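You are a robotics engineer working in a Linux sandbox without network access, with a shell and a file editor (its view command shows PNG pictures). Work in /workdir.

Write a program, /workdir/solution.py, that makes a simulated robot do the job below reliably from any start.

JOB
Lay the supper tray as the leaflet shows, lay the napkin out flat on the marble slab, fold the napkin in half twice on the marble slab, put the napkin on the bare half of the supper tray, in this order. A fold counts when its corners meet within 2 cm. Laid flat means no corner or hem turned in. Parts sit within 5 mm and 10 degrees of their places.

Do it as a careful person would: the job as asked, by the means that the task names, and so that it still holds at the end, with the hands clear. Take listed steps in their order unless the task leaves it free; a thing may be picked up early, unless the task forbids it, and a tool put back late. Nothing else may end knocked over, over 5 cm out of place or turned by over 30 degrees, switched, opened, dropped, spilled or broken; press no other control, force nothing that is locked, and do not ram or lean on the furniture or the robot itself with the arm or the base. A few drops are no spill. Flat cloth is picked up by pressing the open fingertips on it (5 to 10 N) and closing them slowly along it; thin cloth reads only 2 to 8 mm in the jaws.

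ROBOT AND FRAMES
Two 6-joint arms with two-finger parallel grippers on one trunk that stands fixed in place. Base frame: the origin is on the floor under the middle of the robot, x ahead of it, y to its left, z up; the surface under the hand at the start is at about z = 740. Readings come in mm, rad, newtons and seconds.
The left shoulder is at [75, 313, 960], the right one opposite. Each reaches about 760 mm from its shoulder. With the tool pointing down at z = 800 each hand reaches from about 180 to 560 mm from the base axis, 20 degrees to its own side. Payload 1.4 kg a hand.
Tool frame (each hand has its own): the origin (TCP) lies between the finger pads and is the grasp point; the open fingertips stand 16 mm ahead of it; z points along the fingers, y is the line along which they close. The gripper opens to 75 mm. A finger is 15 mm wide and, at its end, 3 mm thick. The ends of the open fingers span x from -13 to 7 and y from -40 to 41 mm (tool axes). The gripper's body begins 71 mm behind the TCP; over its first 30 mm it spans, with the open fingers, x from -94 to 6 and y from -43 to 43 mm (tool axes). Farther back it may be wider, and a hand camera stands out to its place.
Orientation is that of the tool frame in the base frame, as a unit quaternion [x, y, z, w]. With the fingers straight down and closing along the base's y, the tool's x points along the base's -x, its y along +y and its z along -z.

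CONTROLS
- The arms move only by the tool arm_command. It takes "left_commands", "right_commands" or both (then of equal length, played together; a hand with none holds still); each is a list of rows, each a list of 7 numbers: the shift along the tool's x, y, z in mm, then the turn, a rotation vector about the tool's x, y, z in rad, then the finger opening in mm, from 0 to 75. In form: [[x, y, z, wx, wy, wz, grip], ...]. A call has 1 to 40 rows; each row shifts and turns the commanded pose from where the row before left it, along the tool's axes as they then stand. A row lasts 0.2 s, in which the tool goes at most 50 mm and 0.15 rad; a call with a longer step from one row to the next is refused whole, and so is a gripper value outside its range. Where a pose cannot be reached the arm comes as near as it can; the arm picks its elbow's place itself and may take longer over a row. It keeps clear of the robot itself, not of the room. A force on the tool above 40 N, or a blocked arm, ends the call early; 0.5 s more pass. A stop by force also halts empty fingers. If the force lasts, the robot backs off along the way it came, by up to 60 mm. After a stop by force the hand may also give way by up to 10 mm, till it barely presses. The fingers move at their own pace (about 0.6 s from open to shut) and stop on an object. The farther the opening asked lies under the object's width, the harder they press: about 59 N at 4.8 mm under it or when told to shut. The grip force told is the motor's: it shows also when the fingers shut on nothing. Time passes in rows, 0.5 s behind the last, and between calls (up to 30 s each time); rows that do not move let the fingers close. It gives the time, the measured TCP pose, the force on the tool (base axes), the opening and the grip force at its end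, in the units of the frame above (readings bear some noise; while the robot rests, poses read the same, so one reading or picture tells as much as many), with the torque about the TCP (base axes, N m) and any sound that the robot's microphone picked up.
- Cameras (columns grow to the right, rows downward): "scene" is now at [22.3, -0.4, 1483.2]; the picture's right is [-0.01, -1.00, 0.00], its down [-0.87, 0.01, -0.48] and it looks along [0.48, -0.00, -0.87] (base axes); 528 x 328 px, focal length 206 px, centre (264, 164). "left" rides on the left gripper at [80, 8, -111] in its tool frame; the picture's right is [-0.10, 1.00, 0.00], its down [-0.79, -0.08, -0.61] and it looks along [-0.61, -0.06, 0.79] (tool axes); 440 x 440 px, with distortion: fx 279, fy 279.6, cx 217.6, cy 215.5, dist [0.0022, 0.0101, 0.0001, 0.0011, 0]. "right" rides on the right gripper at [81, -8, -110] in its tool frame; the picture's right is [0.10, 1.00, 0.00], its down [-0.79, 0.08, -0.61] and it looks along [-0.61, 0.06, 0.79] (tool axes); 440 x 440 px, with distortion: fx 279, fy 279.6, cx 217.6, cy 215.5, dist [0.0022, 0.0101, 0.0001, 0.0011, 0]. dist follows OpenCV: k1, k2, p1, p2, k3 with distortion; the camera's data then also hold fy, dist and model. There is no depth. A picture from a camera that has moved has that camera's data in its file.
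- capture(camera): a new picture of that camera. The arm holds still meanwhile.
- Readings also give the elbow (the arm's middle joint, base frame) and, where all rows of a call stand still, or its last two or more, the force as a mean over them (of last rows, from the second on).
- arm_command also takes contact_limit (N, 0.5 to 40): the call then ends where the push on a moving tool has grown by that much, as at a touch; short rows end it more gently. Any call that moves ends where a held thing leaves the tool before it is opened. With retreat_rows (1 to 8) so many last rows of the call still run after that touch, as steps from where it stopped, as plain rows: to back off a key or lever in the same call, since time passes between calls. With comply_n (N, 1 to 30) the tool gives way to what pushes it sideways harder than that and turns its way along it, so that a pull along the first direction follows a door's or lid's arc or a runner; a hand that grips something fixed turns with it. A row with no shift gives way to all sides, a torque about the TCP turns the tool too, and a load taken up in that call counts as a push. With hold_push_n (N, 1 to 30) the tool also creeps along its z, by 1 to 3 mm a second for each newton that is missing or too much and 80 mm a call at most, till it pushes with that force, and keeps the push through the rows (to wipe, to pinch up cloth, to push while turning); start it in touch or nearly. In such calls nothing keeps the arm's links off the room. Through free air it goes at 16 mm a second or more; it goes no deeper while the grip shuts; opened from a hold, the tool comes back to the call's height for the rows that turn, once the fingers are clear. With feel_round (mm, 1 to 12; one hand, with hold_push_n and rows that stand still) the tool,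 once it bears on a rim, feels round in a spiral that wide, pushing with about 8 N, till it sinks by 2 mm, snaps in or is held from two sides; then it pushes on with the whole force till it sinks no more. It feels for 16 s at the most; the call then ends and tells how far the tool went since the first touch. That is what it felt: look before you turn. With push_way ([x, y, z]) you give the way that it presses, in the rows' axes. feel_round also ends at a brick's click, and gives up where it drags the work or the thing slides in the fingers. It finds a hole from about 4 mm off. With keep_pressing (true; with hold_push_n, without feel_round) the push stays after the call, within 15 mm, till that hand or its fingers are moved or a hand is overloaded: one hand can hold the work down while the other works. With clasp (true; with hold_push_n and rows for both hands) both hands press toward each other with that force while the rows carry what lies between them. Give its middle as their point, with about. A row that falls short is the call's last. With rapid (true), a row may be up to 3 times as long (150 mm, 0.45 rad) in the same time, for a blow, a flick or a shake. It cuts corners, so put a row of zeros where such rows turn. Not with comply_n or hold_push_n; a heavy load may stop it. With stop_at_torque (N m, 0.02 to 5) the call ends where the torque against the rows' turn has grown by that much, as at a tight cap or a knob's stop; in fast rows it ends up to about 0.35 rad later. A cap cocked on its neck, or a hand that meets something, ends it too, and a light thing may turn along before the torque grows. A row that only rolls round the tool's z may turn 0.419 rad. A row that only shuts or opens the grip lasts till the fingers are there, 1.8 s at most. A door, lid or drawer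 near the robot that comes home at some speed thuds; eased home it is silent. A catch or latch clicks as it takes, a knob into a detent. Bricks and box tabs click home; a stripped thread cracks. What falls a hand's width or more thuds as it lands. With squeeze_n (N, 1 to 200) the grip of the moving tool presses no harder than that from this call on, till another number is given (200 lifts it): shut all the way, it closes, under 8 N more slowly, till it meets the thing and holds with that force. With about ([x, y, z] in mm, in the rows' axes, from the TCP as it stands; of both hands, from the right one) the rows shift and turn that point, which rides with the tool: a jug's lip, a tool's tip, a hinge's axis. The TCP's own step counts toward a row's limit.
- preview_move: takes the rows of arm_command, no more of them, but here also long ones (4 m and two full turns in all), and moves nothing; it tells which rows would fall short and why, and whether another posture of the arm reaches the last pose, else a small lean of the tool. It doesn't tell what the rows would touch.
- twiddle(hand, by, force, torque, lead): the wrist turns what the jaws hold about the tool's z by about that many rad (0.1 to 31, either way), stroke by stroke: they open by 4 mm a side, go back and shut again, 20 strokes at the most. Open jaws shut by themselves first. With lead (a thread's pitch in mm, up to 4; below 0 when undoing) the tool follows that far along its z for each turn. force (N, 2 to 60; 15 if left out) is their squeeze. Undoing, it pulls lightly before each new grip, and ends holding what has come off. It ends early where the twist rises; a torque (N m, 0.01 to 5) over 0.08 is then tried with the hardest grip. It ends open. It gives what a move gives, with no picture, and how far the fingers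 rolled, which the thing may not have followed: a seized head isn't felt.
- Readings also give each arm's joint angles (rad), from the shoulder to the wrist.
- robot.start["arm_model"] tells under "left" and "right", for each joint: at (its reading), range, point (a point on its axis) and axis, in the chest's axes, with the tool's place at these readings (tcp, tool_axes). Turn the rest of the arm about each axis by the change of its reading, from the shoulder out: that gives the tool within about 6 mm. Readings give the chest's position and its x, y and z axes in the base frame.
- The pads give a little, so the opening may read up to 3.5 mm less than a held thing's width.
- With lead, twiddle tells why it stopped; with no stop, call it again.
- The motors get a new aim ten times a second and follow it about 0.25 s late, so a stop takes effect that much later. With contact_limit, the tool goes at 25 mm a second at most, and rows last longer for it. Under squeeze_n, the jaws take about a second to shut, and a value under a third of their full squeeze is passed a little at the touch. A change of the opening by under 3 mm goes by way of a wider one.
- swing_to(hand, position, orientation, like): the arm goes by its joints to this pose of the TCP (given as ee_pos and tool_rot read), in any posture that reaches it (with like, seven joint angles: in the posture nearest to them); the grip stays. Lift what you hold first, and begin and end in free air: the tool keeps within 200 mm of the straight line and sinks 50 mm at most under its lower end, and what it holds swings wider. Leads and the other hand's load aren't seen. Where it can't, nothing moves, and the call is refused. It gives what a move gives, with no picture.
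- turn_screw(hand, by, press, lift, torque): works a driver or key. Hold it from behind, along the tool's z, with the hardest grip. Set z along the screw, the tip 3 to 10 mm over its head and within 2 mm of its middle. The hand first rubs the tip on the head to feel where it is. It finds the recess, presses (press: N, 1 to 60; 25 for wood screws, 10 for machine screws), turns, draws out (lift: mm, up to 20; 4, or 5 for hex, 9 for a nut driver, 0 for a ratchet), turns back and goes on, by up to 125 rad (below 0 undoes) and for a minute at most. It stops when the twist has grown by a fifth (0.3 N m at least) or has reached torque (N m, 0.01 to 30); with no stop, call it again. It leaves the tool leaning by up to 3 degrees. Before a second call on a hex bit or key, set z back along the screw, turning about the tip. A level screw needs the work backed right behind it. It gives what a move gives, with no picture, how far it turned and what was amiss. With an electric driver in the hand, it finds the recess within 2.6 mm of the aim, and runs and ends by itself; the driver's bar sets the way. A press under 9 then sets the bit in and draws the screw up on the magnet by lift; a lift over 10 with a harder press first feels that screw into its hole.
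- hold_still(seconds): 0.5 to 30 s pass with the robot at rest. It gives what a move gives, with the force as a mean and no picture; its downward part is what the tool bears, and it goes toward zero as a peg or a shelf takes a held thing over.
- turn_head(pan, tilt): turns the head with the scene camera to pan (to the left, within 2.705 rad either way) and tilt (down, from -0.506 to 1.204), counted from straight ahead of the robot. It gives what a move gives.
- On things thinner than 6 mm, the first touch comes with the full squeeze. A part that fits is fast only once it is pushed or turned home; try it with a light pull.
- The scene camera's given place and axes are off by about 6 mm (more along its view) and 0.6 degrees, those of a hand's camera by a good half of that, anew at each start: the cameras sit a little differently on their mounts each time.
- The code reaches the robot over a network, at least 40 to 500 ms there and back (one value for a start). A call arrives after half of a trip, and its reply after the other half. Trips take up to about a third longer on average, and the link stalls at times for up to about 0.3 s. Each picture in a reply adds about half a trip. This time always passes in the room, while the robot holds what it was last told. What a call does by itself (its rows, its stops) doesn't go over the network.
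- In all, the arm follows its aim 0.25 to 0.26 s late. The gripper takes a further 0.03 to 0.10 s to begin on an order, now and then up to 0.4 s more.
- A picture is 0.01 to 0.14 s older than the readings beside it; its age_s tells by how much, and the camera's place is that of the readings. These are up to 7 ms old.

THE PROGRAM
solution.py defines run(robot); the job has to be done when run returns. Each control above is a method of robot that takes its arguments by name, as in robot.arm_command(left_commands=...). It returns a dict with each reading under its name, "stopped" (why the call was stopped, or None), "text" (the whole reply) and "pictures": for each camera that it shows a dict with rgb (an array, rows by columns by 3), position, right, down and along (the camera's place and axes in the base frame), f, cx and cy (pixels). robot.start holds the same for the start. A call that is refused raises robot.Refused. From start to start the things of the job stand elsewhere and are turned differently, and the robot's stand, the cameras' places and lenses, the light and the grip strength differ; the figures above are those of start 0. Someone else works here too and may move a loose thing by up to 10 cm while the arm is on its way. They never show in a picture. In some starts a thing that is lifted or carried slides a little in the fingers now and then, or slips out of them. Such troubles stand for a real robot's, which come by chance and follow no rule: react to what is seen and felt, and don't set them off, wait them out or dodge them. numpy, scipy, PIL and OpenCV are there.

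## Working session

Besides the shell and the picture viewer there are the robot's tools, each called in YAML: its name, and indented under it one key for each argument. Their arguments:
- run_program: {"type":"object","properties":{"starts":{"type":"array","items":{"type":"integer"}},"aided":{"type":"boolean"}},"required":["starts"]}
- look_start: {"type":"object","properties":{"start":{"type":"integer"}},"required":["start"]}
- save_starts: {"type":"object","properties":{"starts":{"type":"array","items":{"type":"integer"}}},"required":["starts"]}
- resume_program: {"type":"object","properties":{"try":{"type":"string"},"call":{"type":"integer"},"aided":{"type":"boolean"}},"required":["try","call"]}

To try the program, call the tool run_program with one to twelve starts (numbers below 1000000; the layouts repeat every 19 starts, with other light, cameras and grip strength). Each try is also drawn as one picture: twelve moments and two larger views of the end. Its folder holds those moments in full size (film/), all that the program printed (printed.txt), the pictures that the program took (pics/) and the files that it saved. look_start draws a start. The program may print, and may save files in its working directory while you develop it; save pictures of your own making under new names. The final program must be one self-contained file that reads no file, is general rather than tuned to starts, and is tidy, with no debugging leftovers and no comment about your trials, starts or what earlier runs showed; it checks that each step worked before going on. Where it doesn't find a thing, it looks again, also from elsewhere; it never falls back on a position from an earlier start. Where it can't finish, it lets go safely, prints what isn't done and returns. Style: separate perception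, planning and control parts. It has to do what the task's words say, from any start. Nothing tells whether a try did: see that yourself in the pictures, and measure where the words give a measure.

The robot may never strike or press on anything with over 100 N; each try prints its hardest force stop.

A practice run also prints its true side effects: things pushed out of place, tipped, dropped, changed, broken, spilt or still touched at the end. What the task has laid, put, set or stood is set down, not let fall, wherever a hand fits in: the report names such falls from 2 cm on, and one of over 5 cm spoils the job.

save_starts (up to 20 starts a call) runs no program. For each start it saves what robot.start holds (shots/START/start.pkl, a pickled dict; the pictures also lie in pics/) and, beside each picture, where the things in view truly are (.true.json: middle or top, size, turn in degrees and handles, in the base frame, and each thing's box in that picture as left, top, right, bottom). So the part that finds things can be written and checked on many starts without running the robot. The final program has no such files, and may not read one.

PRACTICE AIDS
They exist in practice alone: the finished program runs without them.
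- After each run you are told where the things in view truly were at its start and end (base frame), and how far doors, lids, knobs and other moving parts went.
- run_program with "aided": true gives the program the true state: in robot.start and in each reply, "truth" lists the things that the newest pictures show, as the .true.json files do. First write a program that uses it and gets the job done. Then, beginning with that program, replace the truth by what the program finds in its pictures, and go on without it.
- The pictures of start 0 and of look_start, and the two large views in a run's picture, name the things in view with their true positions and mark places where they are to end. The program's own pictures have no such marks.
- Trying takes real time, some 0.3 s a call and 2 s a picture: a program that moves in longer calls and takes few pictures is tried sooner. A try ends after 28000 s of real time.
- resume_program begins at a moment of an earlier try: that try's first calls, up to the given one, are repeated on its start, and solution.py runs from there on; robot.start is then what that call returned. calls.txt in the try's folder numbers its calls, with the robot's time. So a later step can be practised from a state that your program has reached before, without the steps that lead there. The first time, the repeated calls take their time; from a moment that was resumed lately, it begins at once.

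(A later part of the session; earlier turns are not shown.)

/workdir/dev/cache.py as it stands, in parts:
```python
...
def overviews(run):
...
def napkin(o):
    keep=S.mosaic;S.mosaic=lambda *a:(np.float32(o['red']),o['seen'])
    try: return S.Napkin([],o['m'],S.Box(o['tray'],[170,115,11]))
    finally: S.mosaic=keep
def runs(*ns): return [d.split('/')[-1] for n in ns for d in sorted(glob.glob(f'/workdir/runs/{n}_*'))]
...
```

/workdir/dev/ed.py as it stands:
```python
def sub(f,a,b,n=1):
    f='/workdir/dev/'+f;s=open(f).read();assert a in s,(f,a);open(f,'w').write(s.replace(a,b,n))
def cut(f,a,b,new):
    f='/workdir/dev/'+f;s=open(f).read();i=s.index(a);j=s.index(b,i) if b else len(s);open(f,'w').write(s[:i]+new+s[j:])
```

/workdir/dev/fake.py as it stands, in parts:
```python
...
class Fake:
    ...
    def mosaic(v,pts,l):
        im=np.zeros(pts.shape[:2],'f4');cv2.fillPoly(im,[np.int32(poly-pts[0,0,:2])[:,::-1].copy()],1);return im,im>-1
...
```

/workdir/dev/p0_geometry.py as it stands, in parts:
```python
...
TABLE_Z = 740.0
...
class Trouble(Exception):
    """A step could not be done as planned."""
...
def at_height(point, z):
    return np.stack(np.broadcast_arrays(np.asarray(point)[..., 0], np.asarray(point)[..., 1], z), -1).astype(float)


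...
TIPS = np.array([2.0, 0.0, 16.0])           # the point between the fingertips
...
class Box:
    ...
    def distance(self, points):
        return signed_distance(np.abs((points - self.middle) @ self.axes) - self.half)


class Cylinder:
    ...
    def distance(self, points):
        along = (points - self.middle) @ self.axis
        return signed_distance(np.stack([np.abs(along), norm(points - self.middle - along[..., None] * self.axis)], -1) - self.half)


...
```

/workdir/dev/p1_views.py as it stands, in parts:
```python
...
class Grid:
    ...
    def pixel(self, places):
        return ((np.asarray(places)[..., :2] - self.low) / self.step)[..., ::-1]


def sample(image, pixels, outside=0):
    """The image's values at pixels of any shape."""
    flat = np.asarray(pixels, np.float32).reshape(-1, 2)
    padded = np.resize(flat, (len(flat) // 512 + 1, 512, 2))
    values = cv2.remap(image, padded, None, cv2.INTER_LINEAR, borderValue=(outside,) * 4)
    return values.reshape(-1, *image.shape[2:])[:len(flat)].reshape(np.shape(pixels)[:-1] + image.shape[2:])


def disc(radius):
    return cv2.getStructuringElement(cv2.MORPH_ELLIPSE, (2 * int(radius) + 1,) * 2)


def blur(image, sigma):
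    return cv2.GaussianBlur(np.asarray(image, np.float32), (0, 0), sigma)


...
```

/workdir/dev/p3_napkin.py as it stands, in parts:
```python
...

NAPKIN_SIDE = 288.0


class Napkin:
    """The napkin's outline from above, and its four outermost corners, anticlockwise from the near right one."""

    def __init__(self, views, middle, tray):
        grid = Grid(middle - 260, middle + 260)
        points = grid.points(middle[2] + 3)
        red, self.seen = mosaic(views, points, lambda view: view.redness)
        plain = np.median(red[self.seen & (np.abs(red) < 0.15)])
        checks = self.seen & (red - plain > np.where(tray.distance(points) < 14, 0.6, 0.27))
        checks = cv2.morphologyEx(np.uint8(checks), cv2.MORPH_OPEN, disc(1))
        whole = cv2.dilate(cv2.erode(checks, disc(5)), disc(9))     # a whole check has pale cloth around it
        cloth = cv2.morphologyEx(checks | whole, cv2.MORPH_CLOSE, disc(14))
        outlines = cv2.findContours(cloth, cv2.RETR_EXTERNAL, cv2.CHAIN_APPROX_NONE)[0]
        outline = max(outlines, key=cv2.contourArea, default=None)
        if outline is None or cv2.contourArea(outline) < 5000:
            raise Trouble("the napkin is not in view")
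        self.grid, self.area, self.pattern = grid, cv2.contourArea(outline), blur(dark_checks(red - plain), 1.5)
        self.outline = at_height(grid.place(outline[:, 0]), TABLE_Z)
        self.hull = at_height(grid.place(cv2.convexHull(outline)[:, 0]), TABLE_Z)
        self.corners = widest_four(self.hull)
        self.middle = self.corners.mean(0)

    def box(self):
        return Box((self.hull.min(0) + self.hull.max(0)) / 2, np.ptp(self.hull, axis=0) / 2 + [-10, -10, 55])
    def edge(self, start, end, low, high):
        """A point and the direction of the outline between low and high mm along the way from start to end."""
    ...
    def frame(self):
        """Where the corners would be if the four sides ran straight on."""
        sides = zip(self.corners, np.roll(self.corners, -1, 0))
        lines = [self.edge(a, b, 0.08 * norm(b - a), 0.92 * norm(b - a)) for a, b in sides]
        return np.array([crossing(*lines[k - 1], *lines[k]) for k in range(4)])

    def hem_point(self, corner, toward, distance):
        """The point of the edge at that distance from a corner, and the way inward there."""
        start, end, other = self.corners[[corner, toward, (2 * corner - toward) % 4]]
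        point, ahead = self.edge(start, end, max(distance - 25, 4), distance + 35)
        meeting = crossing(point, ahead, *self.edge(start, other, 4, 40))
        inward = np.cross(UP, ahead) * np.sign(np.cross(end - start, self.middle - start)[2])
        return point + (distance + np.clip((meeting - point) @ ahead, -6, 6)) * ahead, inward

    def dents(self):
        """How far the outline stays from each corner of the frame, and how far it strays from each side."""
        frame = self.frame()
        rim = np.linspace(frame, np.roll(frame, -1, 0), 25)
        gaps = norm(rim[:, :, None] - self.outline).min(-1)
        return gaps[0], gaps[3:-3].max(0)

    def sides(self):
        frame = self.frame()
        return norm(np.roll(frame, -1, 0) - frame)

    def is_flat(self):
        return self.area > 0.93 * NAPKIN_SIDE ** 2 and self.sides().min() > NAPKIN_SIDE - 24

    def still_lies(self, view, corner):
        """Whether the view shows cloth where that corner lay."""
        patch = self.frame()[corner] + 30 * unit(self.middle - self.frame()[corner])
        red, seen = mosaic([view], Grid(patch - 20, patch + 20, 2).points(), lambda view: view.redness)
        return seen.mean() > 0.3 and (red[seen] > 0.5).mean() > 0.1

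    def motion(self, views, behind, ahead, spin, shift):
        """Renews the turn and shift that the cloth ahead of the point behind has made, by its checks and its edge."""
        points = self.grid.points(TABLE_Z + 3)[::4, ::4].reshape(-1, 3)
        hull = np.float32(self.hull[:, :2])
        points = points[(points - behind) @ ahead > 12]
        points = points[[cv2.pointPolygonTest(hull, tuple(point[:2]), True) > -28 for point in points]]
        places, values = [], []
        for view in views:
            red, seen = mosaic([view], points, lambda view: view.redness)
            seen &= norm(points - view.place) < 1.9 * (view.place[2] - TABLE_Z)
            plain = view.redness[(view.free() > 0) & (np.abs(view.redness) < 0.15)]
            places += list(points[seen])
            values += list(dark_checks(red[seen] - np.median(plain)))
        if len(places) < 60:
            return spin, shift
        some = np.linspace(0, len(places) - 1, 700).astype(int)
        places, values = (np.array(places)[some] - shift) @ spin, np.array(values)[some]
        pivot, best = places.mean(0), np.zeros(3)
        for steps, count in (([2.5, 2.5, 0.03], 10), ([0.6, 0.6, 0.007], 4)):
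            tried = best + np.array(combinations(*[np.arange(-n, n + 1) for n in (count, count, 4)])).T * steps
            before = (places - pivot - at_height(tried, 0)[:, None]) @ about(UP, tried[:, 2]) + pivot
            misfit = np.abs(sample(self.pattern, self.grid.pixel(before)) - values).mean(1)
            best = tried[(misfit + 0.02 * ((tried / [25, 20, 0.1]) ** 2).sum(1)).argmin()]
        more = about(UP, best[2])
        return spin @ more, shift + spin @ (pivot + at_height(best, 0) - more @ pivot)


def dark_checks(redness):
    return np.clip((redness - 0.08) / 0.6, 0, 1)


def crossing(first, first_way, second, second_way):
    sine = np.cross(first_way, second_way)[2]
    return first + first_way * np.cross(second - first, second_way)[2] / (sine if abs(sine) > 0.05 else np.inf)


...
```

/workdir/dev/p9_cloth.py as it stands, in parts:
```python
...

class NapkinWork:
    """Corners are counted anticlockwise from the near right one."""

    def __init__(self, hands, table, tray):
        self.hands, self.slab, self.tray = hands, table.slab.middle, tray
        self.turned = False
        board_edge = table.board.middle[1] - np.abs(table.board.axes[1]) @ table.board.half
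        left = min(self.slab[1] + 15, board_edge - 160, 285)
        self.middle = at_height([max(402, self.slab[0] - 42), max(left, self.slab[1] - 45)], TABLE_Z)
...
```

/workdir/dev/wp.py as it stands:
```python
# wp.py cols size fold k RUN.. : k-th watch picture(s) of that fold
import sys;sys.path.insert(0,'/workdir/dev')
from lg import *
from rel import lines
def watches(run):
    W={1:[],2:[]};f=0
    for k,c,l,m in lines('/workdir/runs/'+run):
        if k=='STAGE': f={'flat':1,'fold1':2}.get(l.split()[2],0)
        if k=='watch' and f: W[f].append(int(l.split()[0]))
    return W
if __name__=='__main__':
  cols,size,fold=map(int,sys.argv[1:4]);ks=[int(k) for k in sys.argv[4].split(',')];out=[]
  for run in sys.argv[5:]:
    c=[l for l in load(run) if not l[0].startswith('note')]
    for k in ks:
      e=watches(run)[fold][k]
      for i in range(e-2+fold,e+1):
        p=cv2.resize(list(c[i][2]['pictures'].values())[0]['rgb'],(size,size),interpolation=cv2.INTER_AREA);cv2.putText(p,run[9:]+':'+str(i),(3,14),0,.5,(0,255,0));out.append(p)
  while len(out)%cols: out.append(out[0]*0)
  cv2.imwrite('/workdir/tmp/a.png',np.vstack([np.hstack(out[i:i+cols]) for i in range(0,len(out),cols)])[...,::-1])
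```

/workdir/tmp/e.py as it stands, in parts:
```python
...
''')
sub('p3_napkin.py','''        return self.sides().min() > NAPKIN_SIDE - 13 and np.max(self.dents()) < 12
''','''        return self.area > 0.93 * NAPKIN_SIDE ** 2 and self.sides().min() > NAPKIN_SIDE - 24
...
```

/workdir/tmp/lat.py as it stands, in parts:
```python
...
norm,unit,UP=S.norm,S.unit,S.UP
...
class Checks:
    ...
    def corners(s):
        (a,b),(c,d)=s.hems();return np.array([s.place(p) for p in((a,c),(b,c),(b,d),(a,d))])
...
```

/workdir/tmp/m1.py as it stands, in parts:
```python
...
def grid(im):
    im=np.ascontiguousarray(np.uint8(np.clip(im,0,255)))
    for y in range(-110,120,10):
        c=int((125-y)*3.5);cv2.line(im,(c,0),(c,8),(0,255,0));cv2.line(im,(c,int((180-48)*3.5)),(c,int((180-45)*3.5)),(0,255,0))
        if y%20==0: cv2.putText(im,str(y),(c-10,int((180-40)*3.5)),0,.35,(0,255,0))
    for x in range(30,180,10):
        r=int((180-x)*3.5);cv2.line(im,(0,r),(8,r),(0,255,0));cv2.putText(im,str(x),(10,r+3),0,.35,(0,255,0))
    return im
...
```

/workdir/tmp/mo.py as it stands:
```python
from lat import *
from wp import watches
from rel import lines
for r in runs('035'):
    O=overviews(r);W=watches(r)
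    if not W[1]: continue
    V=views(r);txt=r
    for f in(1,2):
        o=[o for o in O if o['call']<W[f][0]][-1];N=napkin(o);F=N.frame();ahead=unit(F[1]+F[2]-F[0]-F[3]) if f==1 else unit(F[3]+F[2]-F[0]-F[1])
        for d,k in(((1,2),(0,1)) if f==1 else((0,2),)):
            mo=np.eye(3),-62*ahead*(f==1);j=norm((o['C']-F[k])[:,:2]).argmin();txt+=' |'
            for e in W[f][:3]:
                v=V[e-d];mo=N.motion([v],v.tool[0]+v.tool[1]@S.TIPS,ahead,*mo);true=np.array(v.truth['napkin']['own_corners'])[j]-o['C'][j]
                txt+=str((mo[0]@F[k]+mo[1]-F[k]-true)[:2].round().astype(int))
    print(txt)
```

```bash
cd /workdir/dev && cp p3_napkin.py ../tmp/p3_035.py && cp p9_cloth.py ../tmp/p9_035.py && python3 - <<'E'
from ed import *
f='p3_napkin.py'
cut(f,'NAPKIN_SIDE = 288.0','class Napkin','''NAPKIN_SIDE = 288.0
CHECKS, CHECK_PITCH = 12, 23.3      # whole dark checks along a side, and their spacing


''')
cut(f,'        plain = np.median(red[self.seen','        outlines =','''        red = self.seen * (red - np.median(red[self.seen & (np.abs(red) < 0.12)]))
        cloth = np.uint8(red > np.where(tray.distance(points) < 14, 0.55, 0.1)) & cv2.dilate(np.uint8(red > 0.6), disc(22))
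        cloth = cv2.morphologyEx(cv2.erode(cloth, disc(1)), cv2.MORPH_CLOSE, disc(12))
''')
sub(f,'blur(dark_checks(red - plain), 1.5)','blur(cloth_shade(red), 1.5)')
sub(f,'''        self.middle = self.corners.mean(0)
''','''        self.middle = self.corners.mean(0)
        self.weave = Weave(grid, red, self.frame())
''')
sub(f,'''        start, end, other = self.corners[[corner, toward''','''        if self.weave.is_whole():
            return self.weave.hem_point(corner, toward, distance)
        start, end, other = self.corners[[corner, toward''')
cut(f,'    def dents','    def sides','''    def dents(self):
        """How far the outline stays from each corner of the weave, and from each of its hems."""
        rim = np.array([[self.weave.place(at) for at in row] for row in np.linspace(self.weave.corners, np.roll(self.weave.corners, -1, 0), 13)])
        gaps = norm(rim[:, :, None] - self.outline).min(-1)
        return gaps[0], gaps[2:-2].max(0)

''')
cut(f,'    def is_flat','    def still_lies','''    def is_spread(self):
        return self.weave.is_whole() and self.dents()[1].max() < 16

''')
sub(f,'values += list(dark_checks(','values += list(cloth_shade(')
cut(f,'def dark_checks','def crossing','''class Weave:
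    """The whole dark checks of the top layer, numbered away from the robot and to the left."""

    def __init__(self, grid, red, frame):
        soft = blur(np.minimum(red, 0.7), 3)
        points = at_height(grid.place(np.argwhere((soft == cv2.dilate(soft, disc(7))) & (soft > 0.42))[:, ::-1]), TABLE_Z)
        if not len(points):
            raise Trouble("the napkin's checks are not in view")
        ways = CHECK_PITCH * unit([frame[1] + frame[2] - frame[0] - frame[3], frame[2] + frame[3] - frame[0] - frame[1]])
        reached = [norm(points - frame.mean(0)).argmin()]
        numbers = [np.zeros(2)]
        for check, number in zip(reached, numbers):
            for step in np.vstack([np.eye(2), -np.eye(2)]):
                misses = norm(points - points[check] - step @ ways)
                if misses.min() < 6 and misses.argmin() not in reached:
                    reached.append(misses.argmin())
                    numbers.append(number + step)
        self.points, self.numbers = points[reached], np.array(numbers)
        self.numbers -= [max(range(1 - CHECKS, 1), key=lambda first: ((line >= first) & (line < first + CHECKS)).sum())
                         for line in self.numbers.T]
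        self.count = ((self.numbers >= 0) & (self.numbers < CHECKS)).all(1).sum()
        (near, far), (right, left) = [self.hems(grid, soft, axis) for axis in (0, 1)]
        self.corners = np.array([[near, right], [far, right], [far, left], [near, left]])

    def hems(self, grid, soft, axis):
        """The numbers of two opposite hems: one lies half a pitch out, the other runs through a further row of checks."""
        low, high = [sample(soft, grid.pixel([self.place(np.roll([row, along], axis)) for along in range(CHECKS)])).mean()
                     for row in (-0.85, CHECKS - 0.15)]
        return (-0.95, CHECKS - 0.5) if low > high else (-0.5, CHECKS - 0.05)

    def is_whole(self):
        return self.count > CHECKS * (CHECKS - 1) + 4

    def place(self, number):
        """Where the cloth at these numbers would lie if it ran on flat from the inner checks nearby."""
        offsets = self.numbers - number
        far = norm(offsets) + 9 * ((self.numbers < 1) | (self.numbers > CHECKS - 2)).any(1)
        weights = np.exp(-(far - far.min()) ** 2 / 8)[:, None]
        return np.linalg.lstsq(np.c_[offsets, 1 + 0 * far] * weights, self.points * weights, rcond=None)[0][2]

    def hem_point(self, corner, toward, distance):
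        along = unit(self.corners[toward] - self.corners[corner])
        point, further = [self.place(self.corners[corner] + along * (distance / CHECK_PITCH + more)) for more in (0, 3)]
        return point, np.cross(UP, unit(further - point)) * (1 if toward == (corner + 1) % 4 else -1)


def cloth_shade(redness):
    """0 on the marble, 0.4 on the napkin's pink stripes and 1 on its dark checks."""
    return np.interp(redness, [0.03, 0.14, 0.7], [0, 0.4, 1])


''')
cut(f,'    def motion','        pivot, best','''    def motion(self, view, ahead, spin, shift):
        """Renews the turn and shift that the cloth ahead of a hand has made, by its checks and its edge."""
        points = self.grid.points(TABLE_Z + 3)[::4, ::4].reshape(-1, 3)
        hull = np.float32(self.hull[:, :2])
        points = points[[cv2.pointPolygonTest(hull, tuple(point[:2]), True) > -32 for point in points]]
        now = points @ spin.T + shift
        red, seen = mosaic([view], now, lambda view: view.redness)
        seen &= ((now - view.tool[0] - view.tool[1] @ TIPS) @ ahead > 12) & (norm(now - view.place) < 1.9 * (view.place[2] - TABLE_Z))
        if seen.sum() < 60:
            return spin, shift
        plain = np.median(view.redness[(view.clear > 0) & (np.abs(view.redness) < 0.12)])
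        some = np.flatnonzero(seen)[np.linspace(0, seen.sum() - 1, 600).astype(int)]
        places, values = points[some], cloth_shade(red[some] - plain)
''')
sub(f,'([2.5, 2.5, 0.03], 10)','([3, 3, 0.03], 11)')
sub(f,'''            best = tried[(misfit + 0.02 * ((tried / [25, 20, 0.1]) ** 2).sum(1)).argmin()]''','''            best = tried[(misfit + 0.02 * ((tried / np.r_[14 + 18 * np.abs(ahead[:2]), 0.1]) ** 2).sum(1)).argmin()]''')
E
cd ../tmp; sed -i 's/N.motion(\[v\],v.tool\[0\]+v.tool\[1\]@S.TIPS,ahead,\*mo)/N.motion(v,ahead,*mo)/; s/^    print(txt)/    print(txt,N.still_lies(V[W[2][0]],1))/' mo.py
cat > fl.py <<'E'
from lat import *
for r in runs(*sys.argv[1:]):
    for o in overviews(r):
        if o['open']>.88:
            N=napkin(o);C=o['C'];K=np.array([N.weave.place(c) for c in N.weave.corners]);C=C[[S.norm((C-k)[:,:2]).argmin() for k in K]];E=(K-C)[:,:2];E=E-np.median(E,0);d=N.dents()
            if N.weave.count<143 or max(d[0].max(),d[1].max())>10 or norm(E).max()>16: print(r,o['call'],o['open'],N.weave.count,N.is_spread(),d[0].astype(int),d[1].astype(int),'true',norm(E).astype(int),(C[:,2]-740).astype(int),N.sides().astype(int))
E
python3 mo.py > mo.txt & python3 fl.py 029 033 034 035; wait; cat mo.txt
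```

```text
029_start10 83 0.89 140 False [12  4 28 27] [ 4  4 17 14] true [ 6  1 15 20] [6 1 1 1] [285 270 270 275]
029_start10 95 0.91 141 False [ 6  3 26 30] [ 2  4 18 14] true [ 3  2 13 24] [10  1  1  1] [282 270 283 280]
029_start10 120 0.95 142 True [ 7 12  6 12] [ 5  8  4 11] true [3 9 3 8] [14  4  3 18] [293 290 269 288]
029_start10 132 0.92 141 True [ 3 14  8  5] [5 8 2 7] true [ 6 11  2  2] [11  4  3 14] [291 295 271 265]
029_start10 160 0.91 134 False [18 27 10 27] [ 7 21  5 15] true [11 58  8 22] [ 1  1  1 18] [257 278 288 298]
029_start13 129 0.96 144 True [11  4  9  4] [ 5 10  1  5] true [7 5 9 5] [ 1 13 11 15] [292 282 277 291]
029_start13 137 0.96 144 True [11  6  1  5] [4 4 2 4] true [ 4 12  1  5] [ 1 13  7 15] [292 283 280 290]
029_start14 103 0.97 143 True [11 10  3 14] [7 5 2 7] true [ 5 15  8 11] [ 1 11  9 17] [291 289 280 288]
029_start17 139 0.89 134 False [ 5 14  6 85] [ 4  8 49 45] true [  9  18   9 138] [ 1 20 12  4] [280 309 299 236]
029_start17 159 0.89 135 False [11  8  9 87] [ 5  5 48 50] true [ 13  20   8 141] [ 1 23 11  3] [291 279 283 291]
029_start17 177 0.89 130 False [11 13  6 76] [ 4  6 44 38] true [ 11  18  11 127] [12 16 11  3] [295 307 296 233]
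029_start2 108 0.95 144 True [ 7 12  7 12] [3 9 2 9] true [ 2 18  8 15] [ 3 19 10 16] [297 290 269 290]
029_start21 124 0.96 144 True [11  7  2 12] [5 8 2 6] true [ 4 10  7 10] [ 8 14  5 18] [291 282 280 294]
029_start21 136 0.94 144 True [22  6  2 14] [11  8  3  6] true [16 15  5  8] [15 14  5 18] [286 288 278 278]
029_start29 128 0.93 142 True [10 13  4 12] [ 4  3  1 12] true [ 4 25  8 15] [11 27  5 16] [288 284 272 287]
029_start29 149 0.94 143 True [ 5  4  4 13] [ 3  4  1 12] true [ 0  7  1 16] [ 1 14  5 16] [292 278 273 291]
029_start3 81 0.95 144 True [ 7  4 17 16] [4 5 5 6] true [ 2  1 14 23] [7 1 1 1] [290 276 284 289]
029_start3 96 0.95 144 True [ 7  5  1 12] [4 4 3 4] true [ 0  0  5 20] [7 1 1 1] [291 277 286 291]
029_start32 102 0.94 143 True [ 7  5  2 14] [ 4  4  2 12] true [ 3  6  3 11] [ 1 14  7 16] [287 286 277 286]
029_start32 112 0.95 142 True [ 8  2  6 10] [ 4  6  3 11] true [ 3  6  4 11] [ 1 17  7 15] [288 292 275 281]
029_start36 126 0.96 144 True [ 9  9  7 12] [ 4  5 10  8] true [ 1 12 10 11] [ 1 15  9 16] [292 285 276 296]
029_start7 105 0.95 143 True [ 5 10  7 14] [ 5  4  2 11] true [ 1 12  5 17] [ 2 10  7 18] [294 289 271 292]
029_start8 104 0.96 144 True [10 17  9  6] [4 4 4 6] true [ 2 25 11  8] [ 1 22  5 17] [293 283 283 288]
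029_start8 120 0.97 144 True [10  1  8  0] [4 5 5 4] true [4 2 7 1] [ 1 10  5  7] [293 281 282 291]
033_start40 86 0.96 144 True [10  3 11 10] [3 4 4 7] true [5 1 9 6] [6 1 1 1] [282 279 287 291]
033_start41 82 0.95 144 True [ 6  3 15 18] [ 5  3  8 15] true [ 2  3 12 23] [9 1 1 1] [288 287 281 287]
033_start41 100 0.96 144 True [ 7  4  2 12] [4 4 3 4] true [ 0  0  6 19] [9 1 1 1] [285 285 289 289]
033_start45 102 0.93 144 True [8 5 5 9] [ 5  4  2 11] true [ 3  8  5 10] [ 7 11 12 16] [284 285 277 290]
033_start45 116 0.94 144 True [8 6 4 7] [ 4  4  2 11] true [3 7 4 2] [ 7  8 12 14] [283 283 275 288]
033_start46 110 0.96 144 True [ 8  8  6 10] [3 7 2 7] true [ 2 13  7 14] [ 2 15  8 18] [292 285 281 291]
033_start48 82 0.95 142 True [11  2 13 15] [ 4  5  5 13] true [ 3  3 16 21] [13  1  1  2] [282 280 282 288]
033_start48 90 0.94 143 True [11  1  9 12] [ 7  3  5 11] true [ 4  5 10 22] [13  1  1  2] [285 280 276 288]
033_start51 80 0.94 140 False [10  6 28 10] [ 5 11 16  7] true [ 4  1 14 11] [3 1 1 1] [284 280 281 284]
033_start51 94 0.93 144 True [12  2  7 15] [5 6 8 7] true [ 5  0 10 13] [3 1 1 1] [285 274 278 287]
033_start52 106 0.96 144 True [10  9  5 13] [3 7 2 6] true [ 4 18  7  9] [15 12  2 15] [292 286 280 289]
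033_start55 79 0.96 144 True [ 9  2 15 14] [ 3  3 14  4] true [ 8  1 12 13] [13  1  2  1] [283 274 291 301]
033_start55 94 0.95 144 True [10  2  8  8] [4 3 6 5] true [5 5 5 6] [13  1  1  1] [282 277 289 295]
033_start64 83 0.94 144 True [10  4 10 17] [ 4  3 14  7] true [ 2  1 10 23] [9 1 1 1] [284 283 287 273]
033_start64 98 0.93 144 True [ 5  3  5 14] [ 3  5 13  4] true [ 1  1  8 19] [6 1 1 1] [287 270 284 281]
033_start67 106 0.96 143 True [ 8  8  7 12] [4 7 1 8] true [ 3  9  6 13] [ 3 11  6 16] [290 286 278 290]
033_start67 116 0.96 144 True [10  5  7 11] [5 8 2 7] true [ 3  7  7 11] [ 3 11  6 16] [289 286 276 292]
033_start70 87 0.94 144 False [14  5 13 19] [ 3  3 21  6] true [ 4  3 11 31] [8 1 1 1] [286 279 289 280]
033_start70 111 0.95 144 True [ 7  2  6 21] [ 4  3 13  4] true [ 1  1 12 33] [5 1 1 1] [290 276 284 293]
033_start71 104 0.94 143 True [ 9 14  7 11] [ 4  6  2 15] true [ 3 23  8 16] [ 1 23  3 15] [282 284 279 290]
033_start71 116 0.94 141 True [ 6  4  5 11] [ 3  6  2 15] true [ 3  6  6 15] [ 1 14  3 15] [281 284 274 291]
034_start10 82 0.94 143 True [ 8  6 15 21] [4 4 9 9] true [ 2  1  9 33] [1 1 1 1] [286 285 286 284]
034_start10 100 0.94 140 True [13  6 13 17] [6 3 8 8] true [ 3  3 10 30] [1 2 1 1] [288 279 292 283]
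034_start10 126 0.96 144 True [12  7  4 11] [3 1 2 5] true [ 5 12  9 12] [12 20  5 19] [292 287 281 290]
034_start10 142 0.96 144 True [10  7  4  7] [3 2 1 4] true [ 5 13  5  6] [12 21  3 16] [290 287 283 294]
034_start13 117 0.9 141 True [ 8  7  7 13] [ 4 13 15  4] true [ 5  6 11 10] [ 2  6 17  4] [294 275 269 283]
034_start13 121 0.9 141 False [ 8  6  5 14] [ 5 12 16  6] true [ 4  5 10 10] [ 2  6 17  4] [293 276 270 281]
034_start13 148 0.94 143 True [ 6  8  3 14] [ 8  5  1 11] true [ 2 15  2 13] [ 8 18  1 14] [287 284 278 289]
034_start14 79 0.94 142 True [15  1 10 23] [ 4  3 11  5] true [11  3 12 23] [12  1  1  1] [286 282 288 278]
034_start14 102 0.97 144 True [12  9  6 12] [5 6 2 6] true [ 4  7  9 12] [ 7 10  5 17] [293 290 284 286]
034_start17 164 0.96 144 True [ 9  8  4 13] [4 2 1 9] true [ 1  9  4 13] [ 4 13  3 16] [290 280 281 292]
034_start2 108 0.96 144 True [ 7  9  3 12] [3 6 2 7] true [ 2 18  3 14] [ 1 18  4 17] [293 288 277 291]
034_start21 84 0.94 143 False [ 9  4 10 16] [ 4  2  4 16] true [ 2  2  7 24] [6 1 1 1] [286 284 280 287]
034_start21 109 0.97 144 True [ 7 10  4 13] [3 3 2 7] true [ 0 17  6 15] [ 4 15  9 15] [292 290 279 294]
034_start22 121 0.91 140 False [ 8  8  5 31] [ 2  3  2 22] true [ 1  5  6 32] [ 7 11  1  3] [298 287 242 296]
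034_start22 125 0.91 139 True [ 5 17 13 20] [ 4 14  3  9] true [ 2  7  5 31] [ 7 11  1  3] [294 287 242 295]
034_start26 125 0.95 144 True [6 4 1 6] [ 4 11  4  5] true [2 9 2 5] [ 2  8  5 15] [295 280 274 291]
034_start26 186 0.99 144 True [10  7  1  9] [5 9 3 4] true [2 9 3 9] [ 1  8  4 16] [291 283 287 291]
034_start27 81 0.89 143 False [13  2 11 32] [ 4  4 20  6] true [ 5  4 20 44] [16  1  1  1] [279 278 289 259]
034_start27 105 0.96 144 True [ 8 19  5  6] [3 4 1 4] true [ 1 27  6  9] [ 1 23  6 17] [292 279 282 291]
034_start27 115 0.96 144 True [8 7 6 6] [3 6 1 4] true [ 0 17  8  7] [ 1 19  6 17] [293 280 280 292]
034_start3 92 0.89 141 False [ 7  2 33 23] [ 3 14 24 12] true [ 6  3 44 34] [11  1  1  2] [282 268 271 296]
034_start3 118 0.95 144 True [ 8  7  8 11] [2 3 2 8] true [ 3 14 10 11] [ 1 21 12 16] [296 286 273 294]
034_start7 111 0.95 144 True [ 6 10 10 13] [5 5 2 7] true [ 7 21 11 13] [ 3 19 17 15] [298 290 269 291]
034_start8 103 0.96 144 True [10 13  4  8] [4 5 1 4] true [ 4 12  6 10] [ 1  9  4 18] [287 286 286 286]
034_start8 115 0.96 144 True [10  7  5  1] [3 6 2 6] true [4 3 7 2] [ 1  9  3 12] [288 286 281 292]
034_start8 119 0.96 144 True [10  7  4  0] [3 6 2 5] true [2 5 6 1] [ 1  9  3 12] [290 286 279 292]
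034_start8 123 0.96 144 True [10  8  5  1] [3 6 2 5] true [4 3 7 2] [ 1  9  3 12] [288 284 281 292]
034_start8 127 0.96 144 True [11  6  5  1] [3 6 2 5] true [4 4 7 2] [ 1  9  3 12] [289 284 280 293]
035_start102 85 0.92 144 False [13  3 19 17] [ 3  7 16  7] true [ 3  3 19 23] [9 1 1 1] [287 282 282 273]
035_start102 112 0.95 143 True [10 10  5 15] [ 4  2  1 10] true [ 3 12  6 17] [ 6 15  2 16] [290 288 281 282]
035_start103 107 0.94 144 True [ 7  9 11  9] [4 8 1 5] true [ 4 11 12 12] [ 5 13 13 15] [287 290 277 291]
035_start105 82 0.93 144 True [11  5 11 19] [ 4  5  6 13] true [ 5  2 10 27] [12  1  5  1] [271 273 284 295]
035_start105 105 0.95 144 True [ 9  7 10 13] [3 8 2 8] true [ 2 11  9 12] [ 1 15  8 16] [297 279 274 295]
035_start105 136 0.96 143 True [8 3 1 1] [ 3 10  2  5] true [0 6 4 0] [ 1  8  3 13] [296 279 284 287]
035_start109 85 0.93 142 False [16  3  7 21] [ 4  3 12 17] true [11 10 17 24] [1 1 1 1] [288 287 281 279]
035_start109 112 0.94 142 True [15 14  5 12] [ 4  3  2 12] true [ 6 19  8 16] [ 1 19  1 16] [292 292 269 285]
035_start109 140 0.95 144 True [9 1 1 4] [ 4  3  2 10] true [2 5 2 6] [ 1 16  1 15] [287 289 270 289]
035_start109 150 0.96 144 True [9 3 1 4] [ 4  3  2 10] true [1 8 0 5] [ 1 16  1 15] [291 286 279 286]
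035_start78 88 0.96 144 True [ 9  3  9 19] [4 4 4 6] true [ 2  2 10 21] [11  1  1  1] [288 280 282 284]
035_start78 114 0.95 143 True [ 8 17  4 12] [ 5  6  3 11] true [ 5 26  7 14] [ 1 16  2 15] [288 286 275 287]
035_start78 144 0.95 144 True [8 5 2 5] [ 4 12  2  7] true [ 5 11  2  4] [ 1 17  2 14] [291 282 281 283]
035_start79 80 0.93 144 False [ 8  3 19 17] [ 4  5 17  5] true [ 1  1 20 25] [3 1 1 1] [284 286 286 272]
035_start79 135 0.94 141 True [ 2  2 18 14] [11  1 15  3] true [ 2 15  5  6] [ 6 15 10 15] [282 288 280 287]
035_start79 155 0.96 143 True [5 7 7 3] [13  4  2  3] true [ 2 13  5  7] [ 6 14 10 15] [294 285 289 288]
035_start83 81 0.91 138 False [10  4 13 42] [ 5  3 25 13] true [ 8  2 16 74] [3 1 1 4] [270 286 297 272]
035_start83 105 0.96 144 True [7 3 5 5] [3 7 2 6] true [ 3 17  3  4] [ 3 24  4 13] [290 289 280 291]
035_start83 109 0.96 144 True [7 2 6 6] [2 6 2 7] true [ 2 17  5  4] [ 3 24  4 13] [291 291 282 289]
035_start84 98 0.93 144 False [ 9  4 10 23] [ 4  3 16  8] true [ 3  3 18 33] [9 1 1 1] [293 267 275 283]
035_start84 123 0.94 144 True [ 8 11  3 10] [4 5 1 9] true [ 0 18  4 13] [ 4 22  6 16] [284 286 279 290]
035_start84 133 0.94 144 True [ 8  5  4 11] [4 5 1 9] true [ 1 11  6 11] [ 5 18  5 16] [287 281 277 292]
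035_start86 110 0.94 143 True [ 8 14  6 12] [ 4  8  3 10] true [ 6 29  8 13] [11 23  7 14] [295 280 271 298]
035_start90 81 0.92 143 True [14  3 14 13] [ 5  4  7 10] true [ 7  3 12  4] [4 1 1 1] [281 275 283 287]
035_start90 107 0.95 143 True [ 8 11  8 10] [3 5 3 8] true [ 2 10 10 14] [ 1 10  9 16] [291 285 269 292]
035_start90 129 0.94 143 True [ 8  5  0 10] [4 6 2 7] true [5 9 4 3] [ 1  8  6 15] [291 281 265 296]
035_start97 84 0.94 143 True [15  4  9 12] [4 4 7 7] true [10  1 10  7] [12  1  1  1] [276 274 284 295]
035_start97 109 0.93 143 True [ 7 34  5 12] [7 6 3 7] true [ 4 62  6 16] [ 1  1  4 15] [291 287 275 295]
035_start97 151 0.94 142 True [ 8  6  9 30] [4 2 3 4] true [ 3  5  9 52] [13  1  1 12] [288 284 282 294]
035_start97 177 0.94 142 True [11 29  5 11] [5 6 2 7] true [ 2 52  6 16] [ 1  1  3 15] [297 280 273 296]
035_start97 231 0.95 143 True [ 5  6  8 28] [4 2 3 2] true [ 3  7  6 45] [13  1  1  3] [288 285 283 297]
035_start98 79 0.94 143 False [ 7  4 14 16] [ 4  4  5 16] true [ 1  1 12 26] [9 1 1 1] [289 277 280 288]
035_start98 105 0.97 144 True [ 9  8  8 13] [4 3 2 7] true [ 6  7 11 15] [ 1 14  2 15] [290 288 282 287]
035_start102 |[1 2][3 1][ 2 -1] |[-3 -3][-1 -4][-2 -2] |[ 2 -2][0 0][1 1] True
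035_start103 |[-5  4][-1  0][-3  0] |[ 1 -3][ 0 -4][ 0 -3] |[-1  0][-1  0][ 1 -2] False
035_start105 |[ 0 -3][ 2 -1][ 4 -2] |[ 0 -5][ 0 -6][ 0 -3] |[ 2 -1][ 5 -3][ 0 -2] False
035_start109 |[ 2 -1][ 2 -2][ 4 -3] |[-1 -3][-2 -4][-2 -1] |[1 0][0 0][0 1] False
035_start78 |[2 0][1 1][1 1] |[-1 -4][ 2 -3][ 1 -3] |[ 1 -2][-1  2][-1  4] True
035_start79 |[ 2 -2][2 0][ 2 -3] |[-2 -2][ 0 -1][0 1] |[ 0 -2][ 3 -5][ 1 -3] False
035_start83 |[-1 -2][-3  0][-2 -1] |[-3 -5][-1 -5][-15   3] |[ 3 -1][ 2 -2][2 0] True
035_start84 |[  1 -18][  3 -17][  5 -17] |[-2 -2][4 4][1 7] |[ 2 -2][ 2 -2][ 5 -1] True
035_start86 |[1 1][-1  2][-1  3] |[ 1 -2][ 2 -4][ 0 -1] |[-1  1][ 1 -2][-1  0] True
035_start90 |[1 1][ 2 -2][ 2 -2] |[ 3 17][ 4 17][ 2 15] |[-1  0][1 0][1 2] False
035_start98 |[22  4][-1  2][-1  0] |[-2 -8][ 0 -3][-1 -2] |[0 0][-1  0][-1  0] True
```

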